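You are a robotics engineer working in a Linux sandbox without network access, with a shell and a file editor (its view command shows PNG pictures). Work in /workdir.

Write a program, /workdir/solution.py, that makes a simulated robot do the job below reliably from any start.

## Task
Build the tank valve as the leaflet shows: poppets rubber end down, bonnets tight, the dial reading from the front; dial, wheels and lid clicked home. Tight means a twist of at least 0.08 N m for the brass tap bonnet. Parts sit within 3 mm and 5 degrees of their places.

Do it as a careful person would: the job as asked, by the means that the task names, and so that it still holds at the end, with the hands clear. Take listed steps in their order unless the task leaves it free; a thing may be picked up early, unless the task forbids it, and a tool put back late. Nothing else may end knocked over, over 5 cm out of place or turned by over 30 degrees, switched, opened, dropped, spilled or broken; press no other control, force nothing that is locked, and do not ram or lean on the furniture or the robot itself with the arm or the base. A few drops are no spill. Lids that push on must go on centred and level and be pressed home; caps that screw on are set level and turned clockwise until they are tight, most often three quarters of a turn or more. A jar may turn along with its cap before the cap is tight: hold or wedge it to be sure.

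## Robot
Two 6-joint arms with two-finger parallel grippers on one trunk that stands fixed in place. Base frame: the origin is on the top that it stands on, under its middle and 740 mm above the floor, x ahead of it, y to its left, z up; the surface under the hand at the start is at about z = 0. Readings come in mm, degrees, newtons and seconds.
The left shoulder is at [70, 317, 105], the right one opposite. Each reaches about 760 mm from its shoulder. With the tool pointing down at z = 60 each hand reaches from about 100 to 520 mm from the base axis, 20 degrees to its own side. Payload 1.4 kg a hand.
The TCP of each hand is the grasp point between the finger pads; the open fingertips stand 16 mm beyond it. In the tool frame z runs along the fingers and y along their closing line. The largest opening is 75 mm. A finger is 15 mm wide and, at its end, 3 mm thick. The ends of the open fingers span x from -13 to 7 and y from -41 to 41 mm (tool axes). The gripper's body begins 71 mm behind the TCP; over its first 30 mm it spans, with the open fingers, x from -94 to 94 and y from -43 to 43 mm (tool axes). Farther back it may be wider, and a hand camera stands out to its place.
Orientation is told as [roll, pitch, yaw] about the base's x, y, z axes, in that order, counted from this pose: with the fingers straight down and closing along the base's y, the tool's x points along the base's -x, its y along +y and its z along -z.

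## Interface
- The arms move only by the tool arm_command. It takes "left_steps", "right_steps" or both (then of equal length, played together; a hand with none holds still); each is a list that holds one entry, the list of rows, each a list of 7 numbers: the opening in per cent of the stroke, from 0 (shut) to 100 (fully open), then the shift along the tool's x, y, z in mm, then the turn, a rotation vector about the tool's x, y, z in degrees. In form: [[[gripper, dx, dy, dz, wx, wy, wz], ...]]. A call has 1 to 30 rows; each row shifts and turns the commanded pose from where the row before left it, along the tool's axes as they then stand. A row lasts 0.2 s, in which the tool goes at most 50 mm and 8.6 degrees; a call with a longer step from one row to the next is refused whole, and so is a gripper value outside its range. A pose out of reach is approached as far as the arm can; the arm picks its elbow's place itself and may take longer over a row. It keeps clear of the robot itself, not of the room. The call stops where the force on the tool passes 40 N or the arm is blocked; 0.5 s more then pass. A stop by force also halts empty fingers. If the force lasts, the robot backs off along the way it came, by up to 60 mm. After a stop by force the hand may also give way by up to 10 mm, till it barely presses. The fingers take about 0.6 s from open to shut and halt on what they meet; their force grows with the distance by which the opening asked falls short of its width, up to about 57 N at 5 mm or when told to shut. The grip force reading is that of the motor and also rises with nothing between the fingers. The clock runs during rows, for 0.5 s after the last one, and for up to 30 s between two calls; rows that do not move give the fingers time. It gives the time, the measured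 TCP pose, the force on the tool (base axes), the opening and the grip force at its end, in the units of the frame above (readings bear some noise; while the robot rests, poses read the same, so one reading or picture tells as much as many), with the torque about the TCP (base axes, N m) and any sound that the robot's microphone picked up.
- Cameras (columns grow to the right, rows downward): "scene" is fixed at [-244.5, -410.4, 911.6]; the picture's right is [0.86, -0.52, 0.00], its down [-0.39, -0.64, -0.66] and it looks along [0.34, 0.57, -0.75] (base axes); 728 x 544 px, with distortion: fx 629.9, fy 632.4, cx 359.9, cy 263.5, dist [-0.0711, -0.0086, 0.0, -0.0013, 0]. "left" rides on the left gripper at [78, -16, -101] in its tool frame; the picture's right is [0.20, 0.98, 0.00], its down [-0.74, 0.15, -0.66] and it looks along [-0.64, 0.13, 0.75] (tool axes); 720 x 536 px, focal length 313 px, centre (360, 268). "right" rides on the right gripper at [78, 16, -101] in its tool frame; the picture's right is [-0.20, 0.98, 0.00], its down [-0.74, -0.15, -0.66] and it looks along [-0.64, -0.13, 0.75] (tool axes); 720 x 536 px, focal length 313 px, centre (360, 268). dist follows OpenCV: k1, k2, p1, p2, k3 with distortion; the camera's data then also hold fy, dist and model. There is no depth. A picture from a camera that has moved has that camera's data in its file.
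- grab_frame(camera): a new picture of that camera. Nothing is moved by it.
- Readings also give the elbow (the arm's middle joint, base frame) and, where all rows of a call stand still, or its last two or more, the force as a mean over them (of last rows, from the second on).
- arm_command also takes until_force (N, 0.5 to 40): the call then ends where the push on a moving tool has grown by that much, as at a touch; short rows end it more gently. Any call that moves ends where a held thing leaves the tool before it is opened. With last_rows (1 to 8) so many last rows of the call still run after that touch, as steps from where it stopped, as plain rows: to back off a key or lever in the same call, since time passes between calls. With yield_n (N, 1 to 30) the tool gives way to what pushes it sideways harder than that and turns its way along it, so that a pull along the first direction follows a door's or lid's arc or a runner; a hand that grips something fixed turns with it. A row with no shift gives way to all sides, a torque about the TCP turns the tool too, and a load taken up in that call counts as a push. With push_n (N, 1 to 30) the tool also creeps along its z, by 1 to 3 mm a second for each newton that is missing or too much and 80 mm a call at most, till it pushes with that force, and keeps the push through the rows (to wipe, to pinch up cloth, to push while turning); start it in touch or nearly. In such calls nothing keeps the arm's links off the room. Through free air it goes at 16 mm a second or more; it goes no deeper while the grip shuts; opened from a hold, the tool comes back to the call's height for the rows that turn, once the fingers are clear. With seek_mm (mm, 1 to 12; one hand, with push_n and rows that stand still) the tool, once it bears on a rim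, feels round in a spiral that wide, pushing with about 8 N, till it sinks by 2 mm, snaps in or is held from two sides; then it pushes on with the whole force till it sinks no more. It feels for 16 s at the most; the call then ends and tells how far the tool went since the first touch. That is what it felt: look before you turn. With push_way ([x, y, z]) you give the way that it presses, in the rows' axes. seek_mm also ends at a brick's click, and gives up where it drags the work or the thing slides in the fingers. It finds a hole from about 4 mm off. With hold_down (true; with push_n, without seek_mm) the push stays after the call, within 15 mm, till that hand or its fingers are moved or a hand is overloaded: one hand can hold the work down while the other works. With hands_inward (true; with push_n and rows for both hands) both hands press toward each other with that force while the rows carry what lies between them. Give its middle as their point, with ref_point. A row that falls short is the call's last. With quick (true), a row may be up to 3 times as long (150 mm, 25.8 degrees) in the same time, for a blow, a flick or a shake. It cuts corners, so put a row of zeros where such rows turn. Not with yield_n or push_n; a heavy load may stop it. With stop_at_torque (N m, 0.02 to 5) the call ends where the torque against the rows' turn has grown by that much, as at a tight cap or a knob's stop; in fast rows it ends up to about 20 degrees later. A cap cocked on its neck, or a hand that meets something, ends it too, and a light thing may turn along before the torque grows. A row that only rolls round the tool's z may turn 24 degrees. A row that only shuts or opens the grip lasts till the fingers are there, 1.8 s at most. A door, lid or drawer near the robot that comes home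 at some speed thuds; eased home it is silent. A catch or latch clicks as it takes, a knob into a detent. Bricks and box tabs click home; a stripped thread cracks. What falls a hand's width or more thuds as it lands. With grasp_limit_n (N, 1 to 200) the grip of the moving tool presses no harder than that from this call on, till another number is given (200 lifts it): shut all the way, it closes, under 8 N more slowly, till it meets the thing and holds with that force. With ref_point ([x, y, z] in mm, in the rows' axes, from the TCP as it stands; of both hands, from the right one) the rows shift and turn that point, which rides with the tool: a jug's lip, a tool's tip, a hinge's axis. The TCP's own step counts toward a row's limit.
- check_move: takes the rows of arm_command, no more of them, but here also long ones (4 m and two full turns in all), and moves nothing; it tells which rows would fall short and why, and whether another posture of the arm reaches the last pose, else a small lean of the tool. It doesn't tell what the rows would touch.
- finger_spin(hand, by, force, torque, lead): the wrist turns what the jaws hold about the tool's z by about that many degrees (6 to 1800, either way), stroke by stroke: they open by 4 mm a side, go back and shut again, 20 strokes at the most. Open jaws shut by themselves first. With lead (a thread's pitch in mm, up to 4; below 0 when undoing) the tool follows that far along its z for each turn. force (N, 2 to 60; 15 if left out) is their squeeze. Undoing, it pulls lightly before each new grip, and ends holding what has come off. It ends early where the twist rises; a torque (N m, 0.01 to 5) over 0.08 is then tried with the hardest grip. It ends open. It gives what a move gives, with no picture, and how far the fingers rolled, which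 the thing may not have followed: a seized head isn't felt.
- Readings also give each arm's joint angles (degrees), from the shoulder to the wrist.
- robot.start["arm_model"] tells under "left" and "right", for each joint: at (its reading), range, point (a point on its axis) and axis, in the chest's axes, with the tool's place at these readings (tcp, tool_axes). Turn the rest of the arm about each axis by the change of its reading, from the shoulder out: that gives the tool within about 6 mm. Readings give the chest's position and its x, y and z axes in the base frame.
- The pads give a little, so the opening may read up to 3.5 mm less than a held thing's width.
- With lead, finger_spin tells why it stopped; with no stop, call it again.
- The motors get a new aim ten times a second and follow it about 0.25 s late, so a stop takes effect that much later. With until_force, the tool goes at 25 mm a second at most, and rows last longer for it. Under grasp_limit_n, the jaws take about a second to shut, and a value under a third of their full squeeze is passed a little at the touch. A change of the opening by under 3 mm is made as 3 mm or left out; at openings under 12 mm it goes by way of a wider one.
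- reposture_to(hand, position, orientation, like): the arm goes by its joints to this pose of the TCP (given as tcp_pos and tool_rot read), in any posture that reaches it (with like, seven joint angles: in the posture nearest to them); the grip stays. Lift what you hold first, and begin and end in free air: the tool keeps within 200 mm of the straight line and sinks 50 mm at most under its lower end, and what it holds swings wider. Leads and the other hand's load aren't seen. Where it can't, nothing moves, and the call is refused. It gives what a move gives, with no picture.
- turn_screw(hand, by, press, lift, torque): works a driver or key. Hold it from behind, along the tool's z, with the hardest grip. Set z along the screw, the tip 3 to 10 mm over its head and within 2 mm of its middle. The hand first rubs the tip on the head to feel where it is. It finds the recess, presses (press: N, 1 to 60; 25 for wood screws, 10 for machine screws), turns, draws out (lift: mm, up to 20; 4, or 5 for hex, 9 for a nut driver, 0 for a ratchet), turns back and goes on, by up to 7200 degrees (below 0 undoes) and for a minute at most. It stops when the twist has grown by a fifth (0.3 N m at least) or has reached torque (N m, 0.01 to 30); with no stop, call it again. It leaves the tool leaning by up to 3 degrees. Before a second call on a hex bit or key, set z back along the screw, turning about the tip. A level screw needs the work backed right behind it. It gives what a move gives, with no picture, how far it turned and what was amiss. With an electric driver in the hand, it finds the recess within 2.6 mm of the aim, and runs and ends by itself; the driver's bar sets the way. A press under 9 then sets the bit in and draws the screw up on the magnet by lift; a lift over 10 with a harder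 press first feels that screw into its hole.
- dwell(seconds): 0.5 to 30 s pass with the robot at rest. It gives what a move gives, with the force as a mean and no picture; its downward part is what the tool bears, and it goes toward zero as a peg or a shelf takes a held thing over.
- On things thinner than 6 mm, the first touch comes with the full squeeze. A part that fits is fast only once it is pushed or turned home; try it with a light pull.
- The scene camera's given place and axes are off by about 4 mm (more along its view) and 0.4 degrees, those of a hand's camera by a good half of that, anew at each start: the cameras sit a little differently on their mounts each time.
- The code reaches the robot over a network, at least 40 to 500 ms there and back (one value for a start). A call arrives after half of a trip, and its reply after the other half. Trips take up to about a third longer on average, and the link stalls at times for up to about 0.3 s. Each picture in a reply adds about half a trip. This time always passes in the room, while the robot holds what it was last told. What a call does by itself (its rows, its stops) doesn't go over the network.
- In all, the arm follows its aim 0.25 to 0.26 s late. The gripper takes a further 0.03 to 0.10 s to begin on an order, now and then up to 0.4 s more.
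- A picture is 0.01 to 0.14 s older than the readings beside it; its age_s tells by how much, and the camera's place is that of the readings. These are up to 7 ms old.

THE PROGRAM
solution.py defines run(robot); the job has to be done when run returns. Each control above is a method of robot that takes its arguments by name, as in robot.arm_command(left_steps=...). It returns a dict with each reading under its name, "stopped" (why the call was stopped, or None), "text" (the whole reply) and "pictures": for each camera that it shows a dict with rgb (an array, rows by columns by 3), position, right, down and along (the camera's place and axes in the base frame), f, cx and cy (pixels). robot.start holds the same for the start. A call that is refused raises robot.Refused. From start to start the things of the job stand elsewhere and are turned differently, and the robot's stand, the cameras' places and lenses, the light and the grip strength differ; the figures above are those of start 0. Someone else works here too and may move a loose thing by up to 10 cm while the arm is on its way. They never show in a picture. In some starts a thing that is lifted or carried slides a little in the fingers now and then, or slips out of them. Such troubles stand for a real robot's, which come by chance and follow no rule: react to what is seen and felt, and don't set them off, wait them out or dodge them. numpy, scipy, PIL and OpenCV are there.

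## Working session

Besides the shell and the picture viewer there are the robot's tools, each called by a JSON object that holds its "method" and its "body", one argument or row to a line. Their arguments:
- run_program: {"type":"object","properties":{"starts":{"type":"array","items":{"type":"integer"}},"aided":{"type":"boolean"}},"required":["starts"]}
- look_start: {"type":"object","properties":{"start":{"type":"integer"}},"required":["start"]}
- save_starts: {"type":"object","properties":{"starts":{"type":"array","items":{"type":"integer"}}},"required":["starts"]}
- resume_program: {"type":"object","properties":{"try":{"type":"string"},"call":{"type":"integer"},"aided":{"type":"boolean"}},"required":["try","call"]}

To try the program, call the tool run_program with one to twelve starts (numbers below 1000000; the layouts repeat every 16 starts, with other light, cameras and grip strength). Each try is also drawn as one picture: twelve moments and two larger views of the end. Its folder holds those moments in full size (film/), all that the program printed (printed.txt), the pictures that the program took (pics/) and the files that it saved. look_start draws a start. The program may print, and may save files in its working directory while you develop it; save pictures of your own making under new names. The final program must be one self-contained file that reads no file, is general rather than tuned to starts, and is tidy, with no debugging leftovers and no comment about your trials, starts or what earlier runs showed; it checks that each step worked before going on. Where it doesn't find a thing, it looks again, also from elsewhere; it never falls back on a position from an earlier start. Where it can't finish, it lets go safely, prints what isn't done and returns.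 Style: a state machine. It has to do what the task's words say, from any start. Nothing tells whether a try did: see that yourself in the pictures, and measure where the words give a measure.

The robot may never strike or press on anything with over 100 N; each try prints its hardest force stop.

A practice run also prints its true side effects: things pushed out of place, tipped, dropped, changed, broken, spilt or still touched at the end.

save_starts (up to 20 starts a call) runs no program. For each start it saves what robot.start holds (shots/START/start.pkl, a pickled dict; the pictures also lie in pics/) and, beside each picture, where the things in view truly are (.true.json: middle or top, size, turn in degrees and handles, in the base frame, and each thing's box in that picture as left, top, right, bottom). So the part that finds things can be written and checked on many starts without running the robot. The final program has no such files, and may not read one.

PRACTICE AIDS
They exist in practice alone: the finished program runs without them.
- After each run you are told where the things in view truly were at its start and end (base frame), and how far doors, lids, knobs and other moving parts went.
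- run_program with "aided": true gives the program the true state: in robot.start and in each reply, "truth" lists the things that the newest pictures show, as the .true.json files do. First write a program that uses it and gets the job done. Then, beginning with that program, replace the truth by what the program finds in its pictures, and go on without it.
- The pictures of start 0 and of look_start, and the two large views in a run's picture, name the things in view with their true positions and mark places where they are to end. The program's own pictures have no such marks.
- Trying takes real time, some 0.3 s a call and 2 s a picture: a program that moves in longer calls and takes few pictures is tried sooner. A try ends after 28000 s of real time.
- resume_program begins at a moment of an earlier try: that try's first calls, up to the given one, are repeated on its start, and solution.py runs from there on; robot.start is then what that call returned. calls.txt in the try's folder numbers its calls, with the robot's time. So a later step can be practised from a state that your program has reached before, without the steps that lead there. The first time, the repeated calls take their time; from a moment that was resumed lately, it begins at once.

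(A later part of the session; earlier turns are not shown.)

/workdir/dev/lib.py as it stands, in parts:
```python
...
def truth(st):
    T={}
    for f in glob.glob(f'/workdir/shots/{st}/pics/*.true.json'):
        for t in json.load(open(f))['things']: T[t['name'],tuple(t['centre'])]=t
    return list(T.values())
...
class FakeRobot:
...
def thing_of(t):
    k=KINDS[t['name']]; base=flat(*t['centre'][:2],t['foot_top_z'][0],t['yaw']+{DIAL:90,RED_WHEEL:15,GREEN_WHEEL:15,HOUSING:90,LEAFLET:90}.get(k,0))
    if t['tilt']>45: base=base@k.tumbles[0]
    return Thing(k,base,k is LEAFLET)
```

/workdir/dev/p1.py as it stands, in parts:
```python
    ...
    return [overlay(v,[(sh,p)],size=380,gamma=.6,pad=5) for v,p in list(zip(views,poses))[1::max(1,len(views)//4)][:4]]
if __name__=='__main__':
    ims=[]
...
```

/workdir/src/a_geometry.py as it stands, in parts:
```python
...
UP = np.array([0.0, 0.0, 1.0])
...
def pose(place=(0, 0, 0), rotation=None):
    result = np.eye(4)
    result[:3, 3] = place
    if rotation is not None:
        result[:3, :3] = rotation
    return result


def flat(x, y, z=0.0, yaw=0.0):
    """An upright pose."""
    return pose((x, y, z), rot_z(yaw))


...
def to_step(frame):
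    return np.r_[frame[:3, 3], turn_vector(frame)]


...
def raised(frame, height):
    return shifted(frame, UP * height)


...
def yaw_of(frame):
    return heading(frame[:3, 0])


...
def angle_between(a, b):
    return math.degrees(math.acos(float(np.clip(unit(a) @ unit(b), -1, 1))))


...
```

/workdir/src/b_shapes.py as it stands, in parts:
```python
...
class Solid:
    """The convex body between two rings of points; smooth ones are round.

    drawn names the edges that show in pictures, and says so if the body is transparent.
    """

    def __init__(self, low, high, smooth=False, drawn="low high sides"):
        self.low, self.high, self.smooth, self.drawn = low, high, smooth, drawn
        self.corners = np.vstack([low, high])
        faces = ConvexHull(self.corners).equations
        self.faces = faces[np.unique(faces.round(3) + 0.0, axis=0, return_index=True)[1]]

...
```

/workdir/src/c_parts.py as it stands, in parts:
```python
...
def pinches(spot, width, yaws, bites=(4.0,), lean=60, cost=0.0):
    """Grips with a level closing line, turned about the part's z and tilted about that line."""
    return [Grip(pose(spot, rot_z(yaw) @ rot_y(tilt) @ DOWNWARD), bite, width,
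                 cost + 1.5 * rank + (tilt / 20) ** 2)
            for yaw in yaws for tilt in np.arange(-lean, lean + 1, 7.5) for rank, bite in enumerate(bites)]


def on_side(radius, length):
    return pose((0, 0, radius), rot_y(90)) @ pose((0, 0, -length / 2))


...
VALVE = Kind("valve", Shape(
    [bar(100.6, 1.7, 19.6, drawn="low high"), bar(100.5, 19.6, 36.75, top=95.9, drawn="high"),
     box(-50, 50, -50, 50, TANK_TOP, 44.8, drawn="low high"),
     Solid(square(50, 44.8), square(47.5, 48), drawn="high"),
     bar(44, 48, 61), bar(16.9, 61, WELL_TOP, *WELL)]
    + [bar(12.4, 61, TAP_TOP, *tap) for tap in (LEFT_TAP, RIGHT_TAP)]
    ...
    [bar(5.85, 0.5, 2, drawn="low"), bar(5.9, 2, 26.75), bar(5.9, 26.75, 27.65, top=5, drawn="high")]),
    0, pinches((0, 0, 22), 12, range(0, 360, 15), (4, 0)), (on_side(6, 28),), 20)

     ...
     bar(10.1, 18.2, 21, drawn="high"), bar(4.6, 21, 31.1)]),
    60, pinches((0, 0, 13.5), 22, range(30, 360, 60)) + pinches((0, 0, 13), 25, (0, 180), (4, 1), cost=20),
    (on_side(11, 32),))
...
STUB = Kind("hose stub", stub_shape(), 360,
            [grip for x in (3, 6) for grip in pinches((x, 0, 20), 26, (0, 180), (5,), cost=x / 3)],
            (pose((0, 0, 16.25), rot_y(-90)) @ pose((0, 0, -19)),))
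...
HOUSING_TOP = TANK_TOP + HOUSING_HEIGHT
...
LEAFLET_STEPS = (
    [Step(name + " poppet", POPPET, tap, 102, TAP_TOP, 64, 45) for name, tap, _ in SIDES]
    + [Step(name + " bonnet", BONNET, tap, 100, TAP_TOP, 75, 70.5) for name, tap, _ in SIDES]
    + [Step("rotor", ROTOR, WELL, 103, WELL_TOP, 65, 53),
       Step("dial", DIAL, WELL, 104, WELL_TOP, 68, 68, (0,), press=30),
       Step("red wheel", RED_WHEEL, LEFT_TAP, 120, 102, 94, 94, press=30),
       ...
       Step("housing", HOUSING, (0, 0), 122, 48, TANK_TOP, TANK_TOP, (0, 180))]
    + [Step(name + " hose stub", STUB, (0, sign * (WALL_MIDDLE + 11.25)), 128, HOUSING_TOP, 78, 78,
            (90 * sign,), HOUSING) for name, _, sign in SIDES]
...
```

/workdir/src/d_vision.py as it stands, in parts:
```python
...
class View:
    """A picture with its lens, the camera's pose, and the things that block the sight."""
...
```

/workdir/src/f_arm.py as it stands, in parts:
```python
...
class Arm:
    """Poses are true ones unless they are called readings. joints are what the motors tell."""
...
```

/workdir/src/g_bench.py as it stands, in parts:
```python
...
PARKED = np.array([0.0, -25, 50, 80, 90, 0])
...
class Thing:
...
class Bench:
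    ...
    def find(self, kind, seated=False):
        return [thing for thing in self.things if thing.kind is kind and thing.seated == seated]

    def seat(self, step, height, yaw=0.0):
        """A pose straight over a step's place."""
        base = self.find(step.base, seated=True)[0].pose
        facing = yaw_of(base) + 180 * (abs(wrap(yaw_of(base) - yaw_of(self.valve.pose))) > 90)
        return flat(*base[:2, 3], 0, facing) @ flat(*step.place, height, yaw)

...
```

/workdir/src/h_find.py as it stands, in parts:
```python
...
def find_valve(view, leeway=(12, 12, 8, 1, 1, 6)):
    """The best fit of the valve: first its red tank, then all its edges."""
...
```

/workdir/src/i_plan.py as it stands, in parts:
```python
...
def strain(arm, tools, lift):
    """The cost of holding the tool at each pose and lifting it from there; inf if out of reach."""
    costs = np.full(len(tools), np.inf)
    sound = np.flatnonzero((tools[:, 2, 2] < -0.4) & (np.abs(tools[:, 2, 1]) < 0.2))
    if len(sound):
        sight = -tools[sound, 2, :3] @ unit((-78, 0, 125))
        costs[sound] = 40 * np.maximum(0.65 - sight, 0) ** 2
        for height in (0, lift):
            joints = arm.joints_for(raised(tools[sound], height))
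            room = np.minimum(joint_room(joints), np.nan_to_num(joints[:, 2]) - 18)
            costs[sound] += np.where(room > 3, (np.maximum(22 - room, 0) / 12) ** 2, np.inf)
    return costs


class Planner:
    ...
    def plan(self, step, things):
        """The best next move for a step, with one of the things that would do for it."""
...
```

```bash
cd /workdir && cat > dev/g1.py <<'EOF'
from lib import *
from multiprocessing import Pool
def setup(st):
    r=FakeRobot(st); arms=[Arm(r,'left'),Arm(r,'right')]; b=Bench(arms)
    for a in arms: a.joints=PARKED.copy(); a.sightings=[0]*7
    v=View(r.start['pictures']['scene']); f=find_valve(v)
    V={0:(315,240),1:(320,-305),2:(315,-106),3:(315,-107),4:(315,-100),5:(315,-298),6:(315,-214),7:(315,-184),8:(315,-7),9:(315,0),10:(502,-83),11:(315,-12),12:(315,-101),13:(315,-15),14:(315,-206),15:(315,-103)}
    b.valve=Thing(VALVE,flat(*f.pose[:2,3],0,yaw_of(f.pose)) if f.quality>0.58 else flat(*V[st],0,90*(st==10)),True)
    b.things=[b.valve]+[thing_of(t) for t in truth(st)]
    b.ground=[t.pose[:2,3] for t in b.things]; b.unseen_height=45
    return b
def go(st):
    b=setup(st); P=Planner(b); out=[f'== {st} valve {to_step(b.valve.pose)}']
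    for step in LEAFLET_STEPS:
        for k in range(3):
            th=b.find(step.kind)
            if not th: out.append(f'  {step.title}: none'); break
            t=time.time(); m=P.plan(step,th)
            if m is None:
                out.append(f'  {step.title}: NO PLAN {[to_step(x.pose) for x in th]}'); th[0].pose=b.seat(step,step.home,step.yaws[0]); th[0].seated=True; break
            tp=m.thing.pose@m.grip.tool; tq=m.goal@m.grip.tool
            out.append(f'  {step.title:16s} {m.arm.name:5s} cost {m.cost:5.1f} from {m.thing.pose[:2,3].round()} tilt {angle_between(tp[:3,2],-UP):.0f}/{angle_between(tq[:3,2],-UP):.0f} bite {m.grip.bite} {"" if m.final else "RELAY "+str(m.goal[:3,3].round())} {time.time()-t:.1f}s')
            m.thing.pose=m.goal
            if m.final: m.thing.seated=True; m.thing.pose=raised(m.goal,step.home-step.release); break
    return '\n'.join(out)
if __name__=='__main__':
    with Pool(2) as p:
        for o in p.imap(go,[int(a) for a in sys.argv[1:]] or range(16)): print(o)
EOF
OMP_NUM_THREADS=1 python3 dev/g1.py
```

```text
== 0 valve [312.63 239.5    0.     0.     0.    -0.57]
  left poppet      left  cost   2.9 from [168. 415.] tilt 8/8 bite 4  1.3s
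  right poppet     left  cost   2.9 from [156. 453.] tilt 8/8 bite 4  0.6s
  left bonnet      left  cost  32.7 from [228. 584.] tilt 30/60 bite 4  0.0s
  right bonnet: NO PLAN [array([255.39, 500.15,  11.  , -29.75,  86.39,  29.75])]
  rotor            left  cost   3.6 from [340. 667.] tilt 15/15 bite 1  0.5s
  dial             left  cost   3.1 from [302. 571.] tilt 8/8 bite 4  0.4s
  red wheel        left  cost   1.6 from [478. 231.] tilt 8/8 bite 4  0.5s
  green wheel      left  cost   1.6 from [ 89. 641.] tilt 8/8 bite 4  0.5s
  housing          left  cost   6.1 from [380.   0.] tilt 15/15 bite 8  0.1s
  left hose stub   left  cost   8.3 from [ 126. -158.] tilt 8/8 bite 5  0.1s
  right hose stub  right cost  10.2 from [245.  59.] tilt 30/30 bite 5  0.1s
  lid              left  cost   2.9 from [426. 495.] tilt 15/15 bite 5  0.2s
== 1 valve [ 311.15 -307.71    0.      0.      0.      0.83]
  left poppet      right cost   2.9 from [187. -86.] tilt 8/8 bite 4  0.9s
  right poppet: none
  left bonnet      right cost   1.3 from [275. -43.] tilt 8/8 bite 4.0  0.5s
  right bonnet     right cost  34.2 from [202.  26.] tilt 30/60 bite 4  0.1s
  rotor            right cost   3.1 from [323. -50.] tilt 8/8 bite 1  0.9s
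  dial             right cost   3.2 from [358.  63.] tilt 15/15 bite 4  0.6s
  red wheel        right cost   1.6 from [ 406. -183.] tilt 8/8 bite 4  0.6s
  green wheel      right cost   8.0 from [382. 188.] tilt 30/30 bite 4  0.4s
  housing          right cost   6.0 from [ 135. -530.] tilt 15/15 bite 8  0.1s
  left hose stub   right cost  21.9 from [ 374. -459.] tilt 8/8 bite 5 RELAY [ 150. -510.    0.] 0.2s
  left hose stub   right cost   5.5 from [ 150. -510.] tilt 0/0 bite 5  0.1s
  right hose stub  right cost  22.4 from [ 199. -747.] tilt 15/15 bite 5 RELAY [ 150. -510.    0.] 0.1s
  right hose stub  right cost   5.5 from [ 150. -510.] tilt 0/0 bite 5  0.1s
  lid              right cost   7.6 from [520.  37.] tilt 30/30 bite 2  0.1s
== 2 valve [ 316.53 -106.38    0.      0.      0.      0.4 ]
  left poppet      right cost   3.2 from [171. -82.] tilt 8/8 bite 4  1.8s
  right poppet     right cost   3.0 from [125.   6.] tilt 8/8 bite 4  0.9s
  left bonnet      right cost   1.9 from [319.  83.] tilt 15/15 bite 4.0  0.9s
  right bonnet     right cost   1.9 from [154. 176.] tilt 15/15 bite 4.0  0.4s
  rotor            left  cost   5.0 from [362. 300.] tilt 23/23 bite 1  0.5s
  dial             left  cost   6.2 from [318. 187.] tilt 15/15 bite 4  0.4s
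  red wheel        right cost   1.9 from [455.   4.] tilt 15/15 bite 4  0.5s
  green wheel      left  cost   5.6 from [278. 326.] tilt 23/23 bite 4  0.4s
  housing          right cost   3.3 from [ 378. -347.] tilt 15/15 bite 8  0.1s
  left hose stub   right cost   7.1 from [ 350. -483.] tilt 8/8 bite 5  0.1s
  right hose stub  right cost  21.2 from [ 236. -237.] tilt 0/0 bite 5 RELAY [ 300. -450.    0.] 0.2s
  right hose stub  right cost   4.9 from [ 300. -450.] tilt 15/15 bite 5  0.1s
  lid              left  cost   4.9 from [455. 144.] tilt 23/23 bite 2  0.2s
== 3 valve [ 320.53 -106.94    0.      0.      0.     -0.55]
  left poppet      right cost   3.2 from [192. -69.] tilt 8/8 bite 4  1.9s
  right poppet     right cost   3.0 from [174.  80.] tilt 8/8 bite 4  0.9s
  left bonnet      left  cost   3.1 from [328. 185.] tilt 23/23 bite 4.0  0.4s
  right bonnet: none
  rotor            right cost   3.6 from [414.   0.] tilt 15/15 bite 1  0.8s
  dial: none
  red wheel        right cost   1.8 from [129. -86.] tilt 15/15 bite 4  0.8s
  green wheel      right cost   2.3 from [50. 98.] tilt 8/8 bite 4  0.6s
  housing          right cost   2.5 from [ 425. -323.] tilt 15/15 bite 8  0.1s
  left hose stub   right cost   7.5 from [ 125. -496.] tilt 15/15 bite 5  0.1s
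  right hose stub  right cost   5.8 from [ 406. -459.] tilt 8/8 bite 5  0.0s
  lid              left  cost   5.1 from [446. 119.] tilt 23/23 bite 2  0.2s
== 4 valve [ 316.02 -101.84    0.      0.      0.      0.1 ]
  left poppet      left  cost   5.0 from [366. 108.] tilt 15/15 bite 4  1.4s
  right poppet     right cost   5.3 from [352. 145.] tilt 23/23 bite 4  0.6s
  left bonnet      right cost   1.6 from [162.  96.] tilt 8/8 bite 4.0  0.6s
  right bonnet     left  cost  35.8 from [327. 212.] tilt 38/52 bite 4  0.1s
  rotor            right cost   3.9 from [416.  47.] tilt 15/15 bite 1  0.6s
  dial             left  cost   4.9 from [410. 297.] tilt 23/23 bite 4  0.4s
  red wheel        right cost   1.8 from [219.  57.] tilt 15/15 bite 4  0.9s
  green wheel      right cost   3.0 from [169. 227.] tilt 23/23 bite 4  0.6s
  housing          right cost   3.9 from [ 429. -302.] tilt 15/15 bite 8  0.1s
  left hose stub   right cost   7.5 from [ 143. -159.] tilt 15/15 bite 5  0.1s
  right hose stub  right cost   5.0 from [ 276. -590.] tilt 15/15 bite 5  0.1s
  lid              left  cost   7.6 from [593. 174.] tilt 30/30 bite 2  0.1s
== 5 valve [ 320.78 -298.32    0.      0.      0.      0.12]
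  left poppet      right cost   2.9 from [276. -59.] tilt 8/8 bite 4  1.6s
  right poppet     right cost   2.9 from [ 357. -152.] tilt 8/8 bite 4  0.7s
  left bonnet      right cost   1.3 from [262.  18.] tilt 8/8 bite 4.0  0.5s
  right bonnet     right cost  32.8 from [182.  26.] tilt 30/60 bite 4  0.0s
  rotor            right cost   5.0 from [356. 123.] tilt 23/23 bite 1  0.5s
  dial             right cost   3.1 from [255.  75.] tilt 8/8 bite 4  0.7s
  red wheel        right cost   1.6 from [ 262. -166.] tilt 8/8 bite 4  0.8s
  green wheel      right cost   3.8 from [467.  64.] tilt 23/23 bite 4  0.4s
  housing          right cost   5.9 from [ 150. -520.] tilt 15/15 bite 8  0.1s
  left hose stub   right cost   6.2 from [ 402. -553.] tilt 8/8 bite 5  0.0s
  right hose stub  right cost   6.9 from [ 499. -360.] tilt 8/8 bite 5  0.0s
  lid              right cost   2.9 from [457. -83.] tilt 15/15 bite 5  0.2s
== 6 valve [ 315. -214.    0.    0.    0.    0.]
  left poppet      right cost   2.9 from [168. -63.] tilt 8/8 bite 4  1.7s
  right poppet     right cost   2.9 from [281. -34.] tilt 8/8 bite 4  0.8s
  left bonnet      right cost   1.4 from [294.  15.] tilt 8/8 bite 4.0  0.5s
  right bonnet     left  cost  61.2 from [280. 169.] tilt 52/38 bite 1 RELAY [240.   0.   0.] 0.6s
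  right bonnet     right cost   1.3 from [240.   0.] tilt 8/8 bite 4.0  0.5s
  rotor            right cost   3.6 from [289.  95.] tilt 15/15 bite 1  0.8s
  dial             right cost   3.4 from [402.  35.] tilt 15/15 bite 4  0.6s
  red wheel        right cost   1.9 from [507. -83.] tilt 15/15 bite 4  0.4s
  green wheel      right cost   1.6 from [203.  80.] tilt 8/8 bite 4  0.8s
  housing          right cost   6.1 from [ 107. -619.] tilt 15/15 bite 8  0.1s
  left hose stub   right cost   7.6 from [ 303. -653.] tilt 0/0 bite 5  0.1s
  right hose stub: NO PLAN [array([ 243., -303.,    0.,    0.,    0.,  -65.])]
  lid              left  cost  14.9 from [556. 137.] tilt 38/38 bite 2  0.1s
== 7 valve [ 315. -184.    0.    0.    0.    0.]
  left poppet      right cost   5.2 from [380. 125.] tilt 23/23 bite 4  0.6s
  right poppet: none
  left bonnet      right cost   1.9 from [137. 181.] tilt 15/15 bite 4.0  0.4s
  right bonnet     left  cost  35.6 from [233. 238.] tilt 37/52 bite 1  0.1s
  rotor            right cost   3.6 from [457. -43.] tilt 15/15 bite 1  0.6s
  dial             left  cost   9.0 from [347. 326.] tilt 30/30 bite 1  0.3s
  red wheel        right cost   1.8 from [260. 147.] tilt 15/15 bite 4  0.7s
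  green wheel      right cost   3.0 from [449.  63.] tilt 23/23 bite 4  0.4s
  housing          right cost   3.5 from [ 313. -405.] tilt 15/15 bite 8  0.1s
  left hose stub: NO PLAN [array([ 400., -236.,    0.,    0.,    0.,  120.])]
  right hose stub: none
  lid              left  cost  12.6 from [572. 192.] tilt 45/45 bite 2  0.1s
== 8 valve [315.  -7.   0.   0.   0.   0.]
  left poppet      left  cost   3.6 from [304. 209.] tilt 15/15 bite 4  0.7s
  right poppet: none
  left bonnet      left  cost  39.0 from [157. 410.] tilt 45/45 bite 1  0.1s
  right bonnet: none
  rotor            left  cost   3.6 from [447.  79.] tilt 15/15 bite 1  0.6s
  dial             left  cost   3.2 from [382. 410.] tilt 15/15 bite 4  0.4s
  red wheel        left  cost   1.8 from [160.  91.] tilt 15/15 bite 4  0.9s
  green wheel      left  cost   2.1 from [463. 196.] tilt 15/15 bite 4  0.4s
  housing          right cost   2.4 from [ 422. -243.] tilt 23/23 bite 8  0.1s
  left hose stub   right cost  12.9 from [ 158. -210.] tilt 23/23 bite 5  0.1s
  right hose stub  right cost   8.4 from [ 294. -362.] tilt 23/23 bite 5  0.0s
  lid              left  cost   3.5 from [519. 334.] tilt 15/15 bite 5  0.1s
== 9 valve [308.58   0.08   0.     0.     0.     0.39]
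  left poppet      left  cost   3.6 from [171.  82.] tilt 15/15 bite 4  1.6s
  right poppet     left  cost   3.7 from [371. 178.] tilt 15/15 bite 4  0.6s
  left bonnet      left  cost   2.6 from [145. 234.] tilt 8/8 bite 4.0  0.3s
  right bonnet     left  cost  33.7 from [244. 238.] tilt 38/52 bite 1  0.1s
  rotor            left  cost   3.6 from [318. 450.] tilt 15/15 bite 1  0.5s
  dial             left  cost   3.3 from [331. 318.] tilt 15/15 bite 4  0.5s
  red wheel        left  cost   1.8 from [137.   1.] tilt 15/15 bite 4  0.8s
  green wheel      left  cost   2.1 from [462.  39.] tilt 15/15 bite 4  0.4s
  housing          right cost   2.4 from [ 259. -244.] tilt 23/23 bite 8  0.1s
  left hose stub   right cost  12.9 from [ 386. -262.] tilt 23/23 bite 5  0.1s
  right hose stub  right cost   8.4 from [ 421. -388.] tilt 23/23 bite 5  0.1s
  lid              left  cost   3.3 from [532. 373.] tilt 15/15 bite 5  0.1s
== 10 valve [500.23 -85.83   0.     0.     0.    89.84]
  left poppet      right cost   5.1 from [ 408. -304.] tilt 23/23 bite 4  0.9s
  right poppet     right cost   8.5 from [ 372. -285.] tilt 30/30 bite 0  0.5s
  left bonnet      right cost   3.1 from [ 221. -121.] tilt 23/23 bite 4.0  0.3s
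  right bonnet: NO PLAN [array([ 122.39, -154.06,   11.  ,   72.95,   66.84,  -72.95])]
  rotor            right cost   5.0 from [ 254. -361.] tilt 23/23 bite 1  0.4s
  dial             right cost   4.9 from [109. -92.] tilt 23/23 bite 4  0.5s
  red wheel        right cost   3.0 from [318. -23.] tilt 23/23 bite 4  0.7s
  green wheel      right cost   6.4 from [ 313. -101.] tilt 30/30 bite 4  0.6s
  housing: NO PLAN [array([753.,  14.,   0.,   0.,   0., -81.])]
  left hose stub: NO PLAN [array([ 615., -125.,    0.,   -0.,   -0., -141.]), array([ 750., -116.,    0.,   -0.,   -0., -120.])]
  right hose stub: NO PLAN [array([ 750., -116.,    0.,   -0.,   -0., -120.])]
  lid              right cost   5.6 from [221. 137.] tilt 23/23 bite 5  0.3s
== 11 valve [307.36 -12.51   0.     0.     0.    -0.74]
  left poppet      left  cost   3.6 from [151. 169.] tilt 15/15 bite 4  1.7s
  right poppet     right cost   3.5 from [151.  38.] tilt 8/8 bite 4  0.8s
  left bonnet: NO PLAN [array([ 234.94,  298.27,   11.  , -115.82,   21.47,  115.82])]
  right bonnet: none
  rotor            left  cost   3.6 from [273. 406.] tilt 15/15 bite 1  0.5s
  dial             left  cost   3.2 from [336. 251.] tilt 15/15 bite 4  0.5s
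  red wheel        left  cost   1.8 from [184. -82.] tilt 15/15 bite 4  0.9s
  green wheel      left  cost   2.1 from [427. 380.] tilt 15/15 bite 4  0.4s
  housing          right cost   2.4 from [ 295. -298.] tilt 23/23 bite 8  0.1s
  left hose stub   right cost  24.7 from [  84. -142.] tilt 8/8 bite 5 RELAY [ 210. -180.    0.] 0.3s
  left hose stub   left  cost   8.4 from [ 210. -180.] tilt 23/23 bite 5  0.1s
  right hose stub  right cost   8.4 from [ 431. -361.] tilt 23/23 bite 5  0.0s
  lid              left  cost   3.4 from [460. 208.] tilt 15/15 bite 5  0.2s
== 12 valve [ 313.31 -101.51    0.      0.      0.      0.11]
  left poppet      right cost   3.3 from [241.  57.] tilt 8/8 bite 4  1.9s
  right poppet     right cost   3.6 from [258.  93.] tilt 15/15 bite 4  0.9s
  left bonnet      right cost  32.9 from [162.  97.] tilt 38/52 bite 4  0.1s
  right bonnet: NO PLAN [array([358.  , 174.28,  11.  ,   0.79,  90.  ,  -0.79])]
  rotor            left  cost   4.9 from [529. 166.] tilt 15/15 bite 1  0.3s
  dial: none
  red wheel        right cost   1.8 from [174. -34.] tilt 15/15 bite 4  0.9s
  green wheel      left  cost   3.9 from [220. 345.] tilt 23/23 bite 4  0.4s
  housing          right cost   2.4 from [ 295. -315.] tilt 15/15 bite 8  0.1s
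  left hose stub   right cost   7.5 from [ 317. -473.] tilt 15/15 bite 5  0.0s
  right hose stub: NO PLAN [array([ 148., -333.,    0.,   -0.,   -0., -160.])]
  lid              left  cost   7.6 from [566.  54.] tilt 30/30 bite 2  0.1s
== 13 valve [316.72 -14.64   0.     0.     0.    -0.51]
  left poppet      left  cost   3.6 from [343. 198.] tilt 15/15 bite 4  1.7s
  right poppet     right cost   3.6 from [195.  52.] tilt 15/15 bite 4  1.0s
  left bonnet      left  cost   1.9 from [180. 197.] tilt 15/15 bite 4.0  0.5s
  right bonnet     left  cost  51.8 from [145. 350.] tilt 30/60 bite 4  0.7s
  rotor            right cost   3.6 from [97. 68.] tilt 15/15 bite 1  0.9s
  dial             left  cost   3.6 from [219. 416.] tilt 8/8 bite 4  0.5s
  red wheel        right cost   2.0 from [460. -96.] tilt 15/15 bite 4  0.5s
  green wheel      left  cost   2.5 from [461.  48.] tilt 15/15 bite 4  0.5s
  housing          right cost   2.5 from [ 275. -241.] tilt 15/15 bite 8  0.1s
  left hose stub   right cost  12.8 from [ 465. -409.] tilt 23/23 bite 5  0.1s
  right hose stub  right cost   9.4 from [ 414. -225.] tilt 23/23 bite 5  0.0s
  lid              left  cost   3.6 from [481. 376.] tilt 15/15 bite 5  0.2s
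== 14 valve [ 306.03 -205.77    0.      0.      0.     -0.35]
  left poppet      right cost   2.9 from [109. -45.] tilt 8/8 bite 4  1.8s
  right poppet     right cost   2.9 from [128. -10.] tilt 8/8 bite 4  0.9s
  left bonnet      right cost   1.4 from [173. 106.] tilt 8/8 bite 4.0  0.6s
  right bonnet     left  cost  36.7 from [379. 228.] tilt 45/45 bite 1  0.1s
  rotor            right cost   3.1 from [336. -13.] tilt 8/8 bite 1  0.9s
  dial             right cost   8.8 from [265. 206.] tilt 23/23 bite 4  0.5s
  red wheel        right cost   1.6 from [341. -84.] tilt 8/8 bite 4  0.5s
  green wheel      right cost   1.6 from [ 149. -208.] tilt 8/8 bite 4  0.6s
  housing          right cost   6.1 from [  83. -614.] tilt 15/15 bite 8  0.1s
  left hose stub   right cost   5.8 from [ 409. -454.] tilt 8/8 bite 5  0.1s
  right hose stub  right cost  21.9 from [ 267. -313.] tilt 0/0 bite 5 RELAY [ 270. -510.    0.] 0.2s
  right hose stub  right cost   5.6 from [ 270. -510.] tilt 0/0 bite 5  0.1s
  lid              left  cost  11.6 from [480. 112.] tilt 38/38 bite 2  0.2s
== 15 valve [ 320.21 -103.46    0.      0.      0.     -0.33]
  left poppet      right cost   3.2 from [245.  32.] tilt 8/8 bite 4  1.9s
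  right poppet     right cost   3.0 from [163.  62.] tilt 8/8 bite 4  0.9s
  left bonnet      left  cost  33.0 from [273. 176.] tilt 38/52 bite 4  0.1s
  right bonnet     left  cost  35.5 from [295.  64.] tilt 37/52 bite 4  0.0s
  rotor            left  cost   5.0 from [352. 215.] tilt 23/23 bite 1  0.5s
  dial             left  cost   4.9 from [437. 302.] tilt 23/23 bite 4  0.3s
  red wheel        right cost   1.8 from [ 145. -133.] tilt 15/15 bite 4  0.8s
  green wheel      right cost   3.0 from [198. 205.] tilt 23/23 bite 4  0.6s
  housing          right cost   2.5 from [ 352. -361.] tilt 15/15 bite 8  0.1s
  left hose stub   right cost   7.6 from [ 131. -465.] tilt 15/15 bite 5  0.1s
  right hose stub: NO PLAN [array([464., -98.,   0.,   0.,   0., -26.])]
  lid              left  cost   4.9 from [508. 160.] tilt 23/23 bite 2  0.2s
```

```bash
cd /workdir && python3 - <<'EOF'
s=open('src/c_parts.py').read()
s=s.replace("0, pinches((0, 0, 22), 12, range(0, 360, 15), (4, 0)), (on_side(6, 28),), 20)","0, pinches((0, 0, 22), 12, range(0, 360, 15), (4, 0), 120), (on_side(6, 28),), 20)")
s=s.replace("pinches((0, 0, 13), 25, (0, 180), (4, 1), cost=20)","pinches((0, 0, 13), 25, (0, 180), (4, 1), 120, 10)")
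s=s.replace("[grip for x in (3, 6) for grip in pinches((x, 0, 20), 26, (0, 180), (5,), cost=x / 3)],",
"pinches((-11.2, 0, 31.5), 40, (0, 180), lean=120) + pinches((-0.5, 0, 30), 31.5, (90, 270), (5,), cost=3)\n            + pinches((4, 0, 20), 26, (0, 180), (5,), 120, 5),")
s=s.replace("128, HOUSING_TOP, 78, 78,","128, HOUSING_TOP, 92, 78,")
s=s.replace("cost + 1.5 * rank + (tilt / 20) ** 2)","cost + 3 * rank + min(abs(tilt), 60) ** 2 / 400)")
open('src/c_parts.py','w').write(s)
s=open('src/i_plan.py').read()
s=s.replace("(np.maximum(22 - room, 0) / 12) ** 2","(np.maximum(14 - room, 0) / 9) ** 2")
open('src/i_plan.py','w').write(s)
EOF
OMP_NUM_THREADS=1 python3 dev/g1.py | grep -E "==|NO PLAN|RELAY|bonnet|stub"
```

```text
== 0 valve [312.63 239.5    0.     0.     0.    -0.57]
  left bonnet      left  cost  22.7 from [228. 584.] tilt 30/60 bite 4  0.1s
  right bonnet     left  cost  53.6 from [255. 500.] tilt 0/0 bite 4 RELAY [166. -90.  11.] 0.6s
  right bonnet     left  cost  22.9 from [166. -90.] tilt 30/60 bite 4  0.1s
  left hose stub   left  cost   4.8 from [ 126. -158.] tilt 15/15 bite 5  0.2s
  right hose stub  left  cost   3.5 from [245.  59.] tilt 8/8 bite 4.0  0.1s
== 1 valve [ 311.15 -307.71    0.      0.      0.      0.83]
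  left bonnet      right cost   1.0 from [275. -43.] tilt 0/0 bite 4.0  0.5s
  right bonnet     right cost  22.8 from [202.  26.] tilt 30/60 bite 4  0.1s
  left hose stub   right cost   4.5 from [ 199. -747.] tilt 15/15 bite 5  0.1s
  right hose stub  right cost   4.3 from [ 374. -459.] tilt 8/8 bite 5  0.1s
== 2 valve [ 316.53 -106.38    0.      0.      0.      0.4 ]
  left bonnet      right cost   1.5 from [319.  83.] tilt 8/8 bite 4.0  0.9s
  right bonnet     right cost   1.9 from [154. 176.] tilt 15/15 bite 4.0  0.4s
  left hose stub   right cost   3.7 from [ 350. -483.] tilt 15/15 bite 4.0  0.1s
  right hose stub  right cost   3.5 from [ 236. -237.] tilt 8/8 bite 4.0  0.1s
== 3 valve [ 320.53 -106.94    0.      0.      0.     -0.55]
  left bonnet      left  cost   2.1 from [328. 185.] tilt 15/15 bite 4.0  0.4s
  right bonnet: none
  left hose stub   right cost   3.7 from [ 125. -496.] tilt 15/15 bite 4.0  0.1s
  right hose stub  right cost   3.6 from [ 406. -459.] tilt 8/8 bite 4.0  0.1s
== 4 valve [ 316.02 -101.84    0.      0.      0.      0.1 ]
  left bonnet      right cost   1.2 from [162.  96.] tilt 0/0 bite 4.0  0.6s
  right bonnet     left  cost  24.3 from [327. 212.] tilt 38/52 bite 4  0.1s
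  left hose stub   right cost   3.7 from [ 143. -159.] tilt 15/15 bite 4.0  0.2s
  right hose stub  right cost   3.4 from [ 276. -590.] tilt 8/8 bite 4.0  0.1s
== 5 valve [ 320.78 -298.32    0.      0.      0.      0.12]
  left bonnet      right cost   1.0 from [262.  18.] tilt 0/0 bite 4.0  0.6s
  right bonnet     right cost  22.8 from [182.  26.] tilt 30/60 bite 4  0.1s
  left hose stub   right cost   3.8 from [ 402. -553.] tilt 8/8 bite 4.0  0.1s
  right hose stub  right cost   3.9 from [ 499. -360.] tilt 8/8 bite 4.0  0.0s
== 6 valve [ 315. -214.    0.    0.    0.    0.]
  left bonnet      right cost   1.0 from [294.  15.] tilt 0/0 bite 4.0  0.6s
  right bonnet     left  cost  48.0 from [280. 169.] tilt 52/38 bite 4 RELAY [300. -30.   0.] 0.7s
  right bonnet     right cost   1.0 from [300. -30.] tilt 0/0 bite 4.0  0.5s
  left hose stub   right cost   4.4 from [ 303. -653.] tilt 15/15 bite 5  0.1s
  right hose stub: NO PLAN [array([ 243., -303.,    0.,    0.,    0.,  -65.])]
== 7 valve [ 315. -184.    0.    0.    0.    0.]
  left bonnet      right cost   1.9 from [137. 181.] tilt 15/15 bite 4.0  0.4s
  right bonnet     left  cost  24.2 from [233. 238.] tilt 37/52 bite 4  0.1s
  left hose stub: NO PLAN [array([ 400., -236.,    0.,    0.,    0.,  120.])]
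  right hose stub: none
== 8 valve [315.  -7.   0.   0.   0.   0.]
  left bonnet      left  cost  29.2 from [157. 410.] tilt 45/45 bite 1  0.1s
  right bonnet: none
  left hose stub   left  cost   5.5 from [ 158. -210.] tilt 23/23 bite 5  0.1s
  right hose stub  right cost   3.6 from [ 294. -362.] tilt 15/15 bite 4.0  0.1s
== 9 valve [308.58   0.08   0.     0.     0.     0.39]
  left bonnet      left  cost   1.4 from [145. 234.] tilt 8/8 bite 4.0  0.3s
  right bonnet     left  cost  23.9 from [244. 238.] tilt 38/52 bite 4  0.1s
  left hose stub   right cost   5.3 from [ 386. -262.] tilt 23/23 bite 4.0  0.1s
  right hose stub  right cost   3.5 from [ 421. -388.] tilt 15/15 bite 4.0  0.1s
== 10 valve [500.23 -85.83   0.     0.     0.    89.84]
  left bonnet      right cost   2.3 from [ 221. -121.] tilt 15/15 bite 4.0  0.4s
  right bonnet     left  cost  59.2 from [ 122. -154.] tilt 15/15 bite 4 RELAY [284.  38.  11.] 0.3s
  right bonnet     right cost  23.9 from [284.  38.] tilt 37/52 bite 4  0.1s
  housing: NO PLAN [array([753.,  14.,   0.,   0.,   0., -81.])]
  left hose stub: NO PLAN [array([ 615., -125.,    0.,   -0.,   -0., -141.]), array([ 750., -116.,    0.,   -0.,   -0., -120.])]
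  right hose stub: NO PLAN [array([ 750., -116.,    0.,   -0.,   -0., -120.])]
== 11 valve [307.36 -12.51   0.     0.     0.    -0.74]
  left bonnet: NO PLAN [array([ 234.94,  298.27,   11.  , -115.82,   21.47,  115.82])]
  right bonnet: none
  left hose stub   left  cost   4.7 from [  84. -142.] tilt 15/15 bite 5  0.1s
  right hose stub  right cost   3.5 from [ 431. -361.] tilt 15/15 bite 4.0  0.1s
== 12 valve [ 313.31 -101.51    0.      0.      0.      0.11]
  left bonnet      right cost  22.9 from [162.  97.] tilt 38/52 bite 4  0.1s
  right bonnet: NO PLAN [array([358.  , 174.28,  11.  ,   0.79,  90.  ,  -0.79])]
  left hose stub   right cost   3.7 from [ 317. -473.] tilt 15/15 bite 4.0  0.1s
  right hose stub  right cost  22.4 from [ 148. -333.] tilt 15/15 bite 5 RELAY [ 300. -450.    0.] 0.1s
  right hose stub  right cost   3.4 from [ 300. -450.] tilt 8/8 bite 4.0  0.1s
== 13 valve [316.72 -14.64   0.     0.     0.    -0.51]
  left bonnet      left  cost   1.4 from [180. 197.] tilt 8/8 bite 4.0  0.6s
  right bonnet     left  cost  40.8 from [145. 350.] tilt 30/60 bite 4  0.7s
  left hose stub   right cost   5.2 from [ 465. -409.] tilt 23/23 bite 4.0  0.1s
  right hose stub  right cost   3.6 from [ 414. -225.] tilt 15/15 bite 4.0  0.1s
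== 14 valve [ 306.03 -205.77    0.      0.      0.     -0.35]
  left bonnet      right cost   1.1 from [173. 106.] tilt 0/0 bite 4.0  0.6s
  right bonnet     left  cost  28.1 from [379. 228.] tilt 45/45 bite 1  0.1s
  left hose stub   right cost   3.3 from [ 409. -454.] tilt 8/8 bite 4.0  0.2s
  right hose stub  right cost  24.2 from [ 267. -313.] tilt 8/8 bite 5  0.1s
== 15 valve [ 320.21 -103.46    0.      0.      0.     -0.33]
  left bonnet      left  cost  23.0 from [273. 176.] tilt 38/52 bite 4  0.2s
  right bonnet     left  cost  24.2 from [295.  64.] tilt 37/52 bite 4  0.1s
  left hose stub   right cost   3.7 from [ 131. -465.] tilt 15/15 bite 4.0  0.1s
  right hose stub  right cost   5.1 from [464. -98.] tilt 8/8 bite 5  0.0s
```

```bash
cd /workdir && cat dev/e5.py && grep -n "until\|push" runs/009_start8/*.txt | cut -c1-400 | head -20; ls runs/009_start8 runs/010_start4; head -c 1500 runs/010_start4/calls.txt
```

```text
import pickle
def run(robot):
    log=[]; s=1; h='right'
    def meas(r): return pose(r[h+'_tcp_pos'],Rotation.from_euler('xyz',r[h+'_tool_rot'],degrees=True).as_matrix()@np.diag([-1.,1,-1]))
    cmd=[meas(robot.start)]
    def send(poses,tag,g=0,hold=0,**kw):
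        rows=[]
        for p in poses:
            rows.append([g,*map(float,to_step(inverse(cmd[0])@p))]); cmd[0]=p
        rows+=[[g,0,0,0,0,0,0]]*hold
        r=robot.arm_command(right_steps=[rows],**kw); log.append((tag,cmd[0].copy(),meas(r),{k:v for k,v in r.items() if k!='pictures'})); return r
    def line(T,n):
        st=to_step(inverse(cmd[0])@T); return [cmd[0]@pose(st[:3]*k/n,turn(st[3:]*k/n)) for k in range(1,n+1)]
    D=np.diag([-1.,1,-1])
    send(line(pose((300,-500,130),D),12),'go'); send(line(pose((300,-500,40),D),6),'go')
    for k in range(3): send([cmd[0]],'wait')
    q=solve_joints(s,cmd[0])[0]
    for d in [.1]*8+[-.1]*14+[.1]*12+[-.5,.5,-.5,.5,-1,1,-1,1,-2,2,-2,2]:
        q=q+d; send(links(s,q)[-1],'stair')
    for d in (3,-3,3,-3):
        send(links(s,q+d*np.linspace(0,1,6)[1:,None])[-1],'slow'); q=q+d; send([cmd[0]],'wait')
    send(line(pose((300,-500,40),D),6),'go')
    for f in (3,6,12):
        send(line(pose((300,-500,5),D),14),'touch%d'%f,until_force=f); send([cmd[0]],'wait',hold=2)
        send(line(raised(cmd[0],25),3),'up'); cmd[0]=log[-1][2]; send(line(pose((300,-500,40),D),6),'go')
    send(line(pose((300,-500,20),D),6),'go')
    for f in (5,15,28):
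        send([cmd[0]],'push%d'%f,hold=9,push_n=f); send([cmd[0]],'wait',hold=2)
    send(line(raised(cmd[0],25),3),'up')
    pickle.dump(log,open('log.pkl','wb'))
runs/009_start8:
calls.txt
film
film.png
log.pkl
pics
printed.txt
solution.py

runs/010_start4:
calls.txt
data.pkl
film
film.png
log.txt
pics
printed.txt
solution.py
1 0.1 s grab_frame
2 3.6 s arm_command
3 3.7 s grab_frame
4 7.0 s arm_command
5 7.1 s grab_frame
6 15.3 s arm_command
7 15.4 s grab_frame
8 22.1 s arm_command
9 22.1 s grab_frame
10 29.1 s arm_command
11 29.8 s arm_command
12 29.9 s grab_frame
13 35.1 s arm_command
14 35.2 s grab_frame
15 38.4 s arm_command
16 38.4 s grab_frame
17 41.0 s arm_command
18 41.0 s grab_frame
19 45.2 s arm_command
20 45.3 s grab_frame
21 49.5 s arm_command
22 52.5 s arm_command
23 52.6 s grab_frame
24 57.3 s arm_command
25 57.4 s grab_frame
26 59.5 s arm_command
27 59.6 s grab_frame
28 65.9 s arm_command
29 65.9 s grab_frame
30 68.1 s arm_command
31 68.2 s grab_frame
32 70.5 s arm_command
33 70.6 s grab_frame
34 77.4 s arm_command
35 78.2 s arm_command
36 78.2 s grab_frame
37 82.8 s arm_command
38 87.1 s arm_command
39 87.2 s grab_frame
40 92.7 s arm_command
41 92.8 s grab_frame
42 98.1 s arm_command
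43 98.2 s grab_frame
44 100.8 s arm_command
45 100.9 s grab_frame
46 102.8 s arm_command
47 102.9 s grab_frame
48 107.0 s arm_command
49 107.1 s grab_frame
50 113.7 s arm_command
51 113.8 s grab_frame
52 116.5 s arm_command
53 116.6 s grab_frame
54 119.3 s arm_command
55 119.4 s grab_frame
56 121.5 s arm_command
57 121.6 s grab_frame
58 125.9 s arm_command
59 126.0 s grab_frame
60 127.9 s arm_command
61 128.0 s grab_frame
62 134.8 s arm_command
63 134.9 s grab_frame
64 140.6 s arm_command
65 140.7 s grab_frame
66 142.6 s arm_command
67 142.7 s grab_frame
68 147.6 s arm_command
69 147.7 s grab_frame
70 
```

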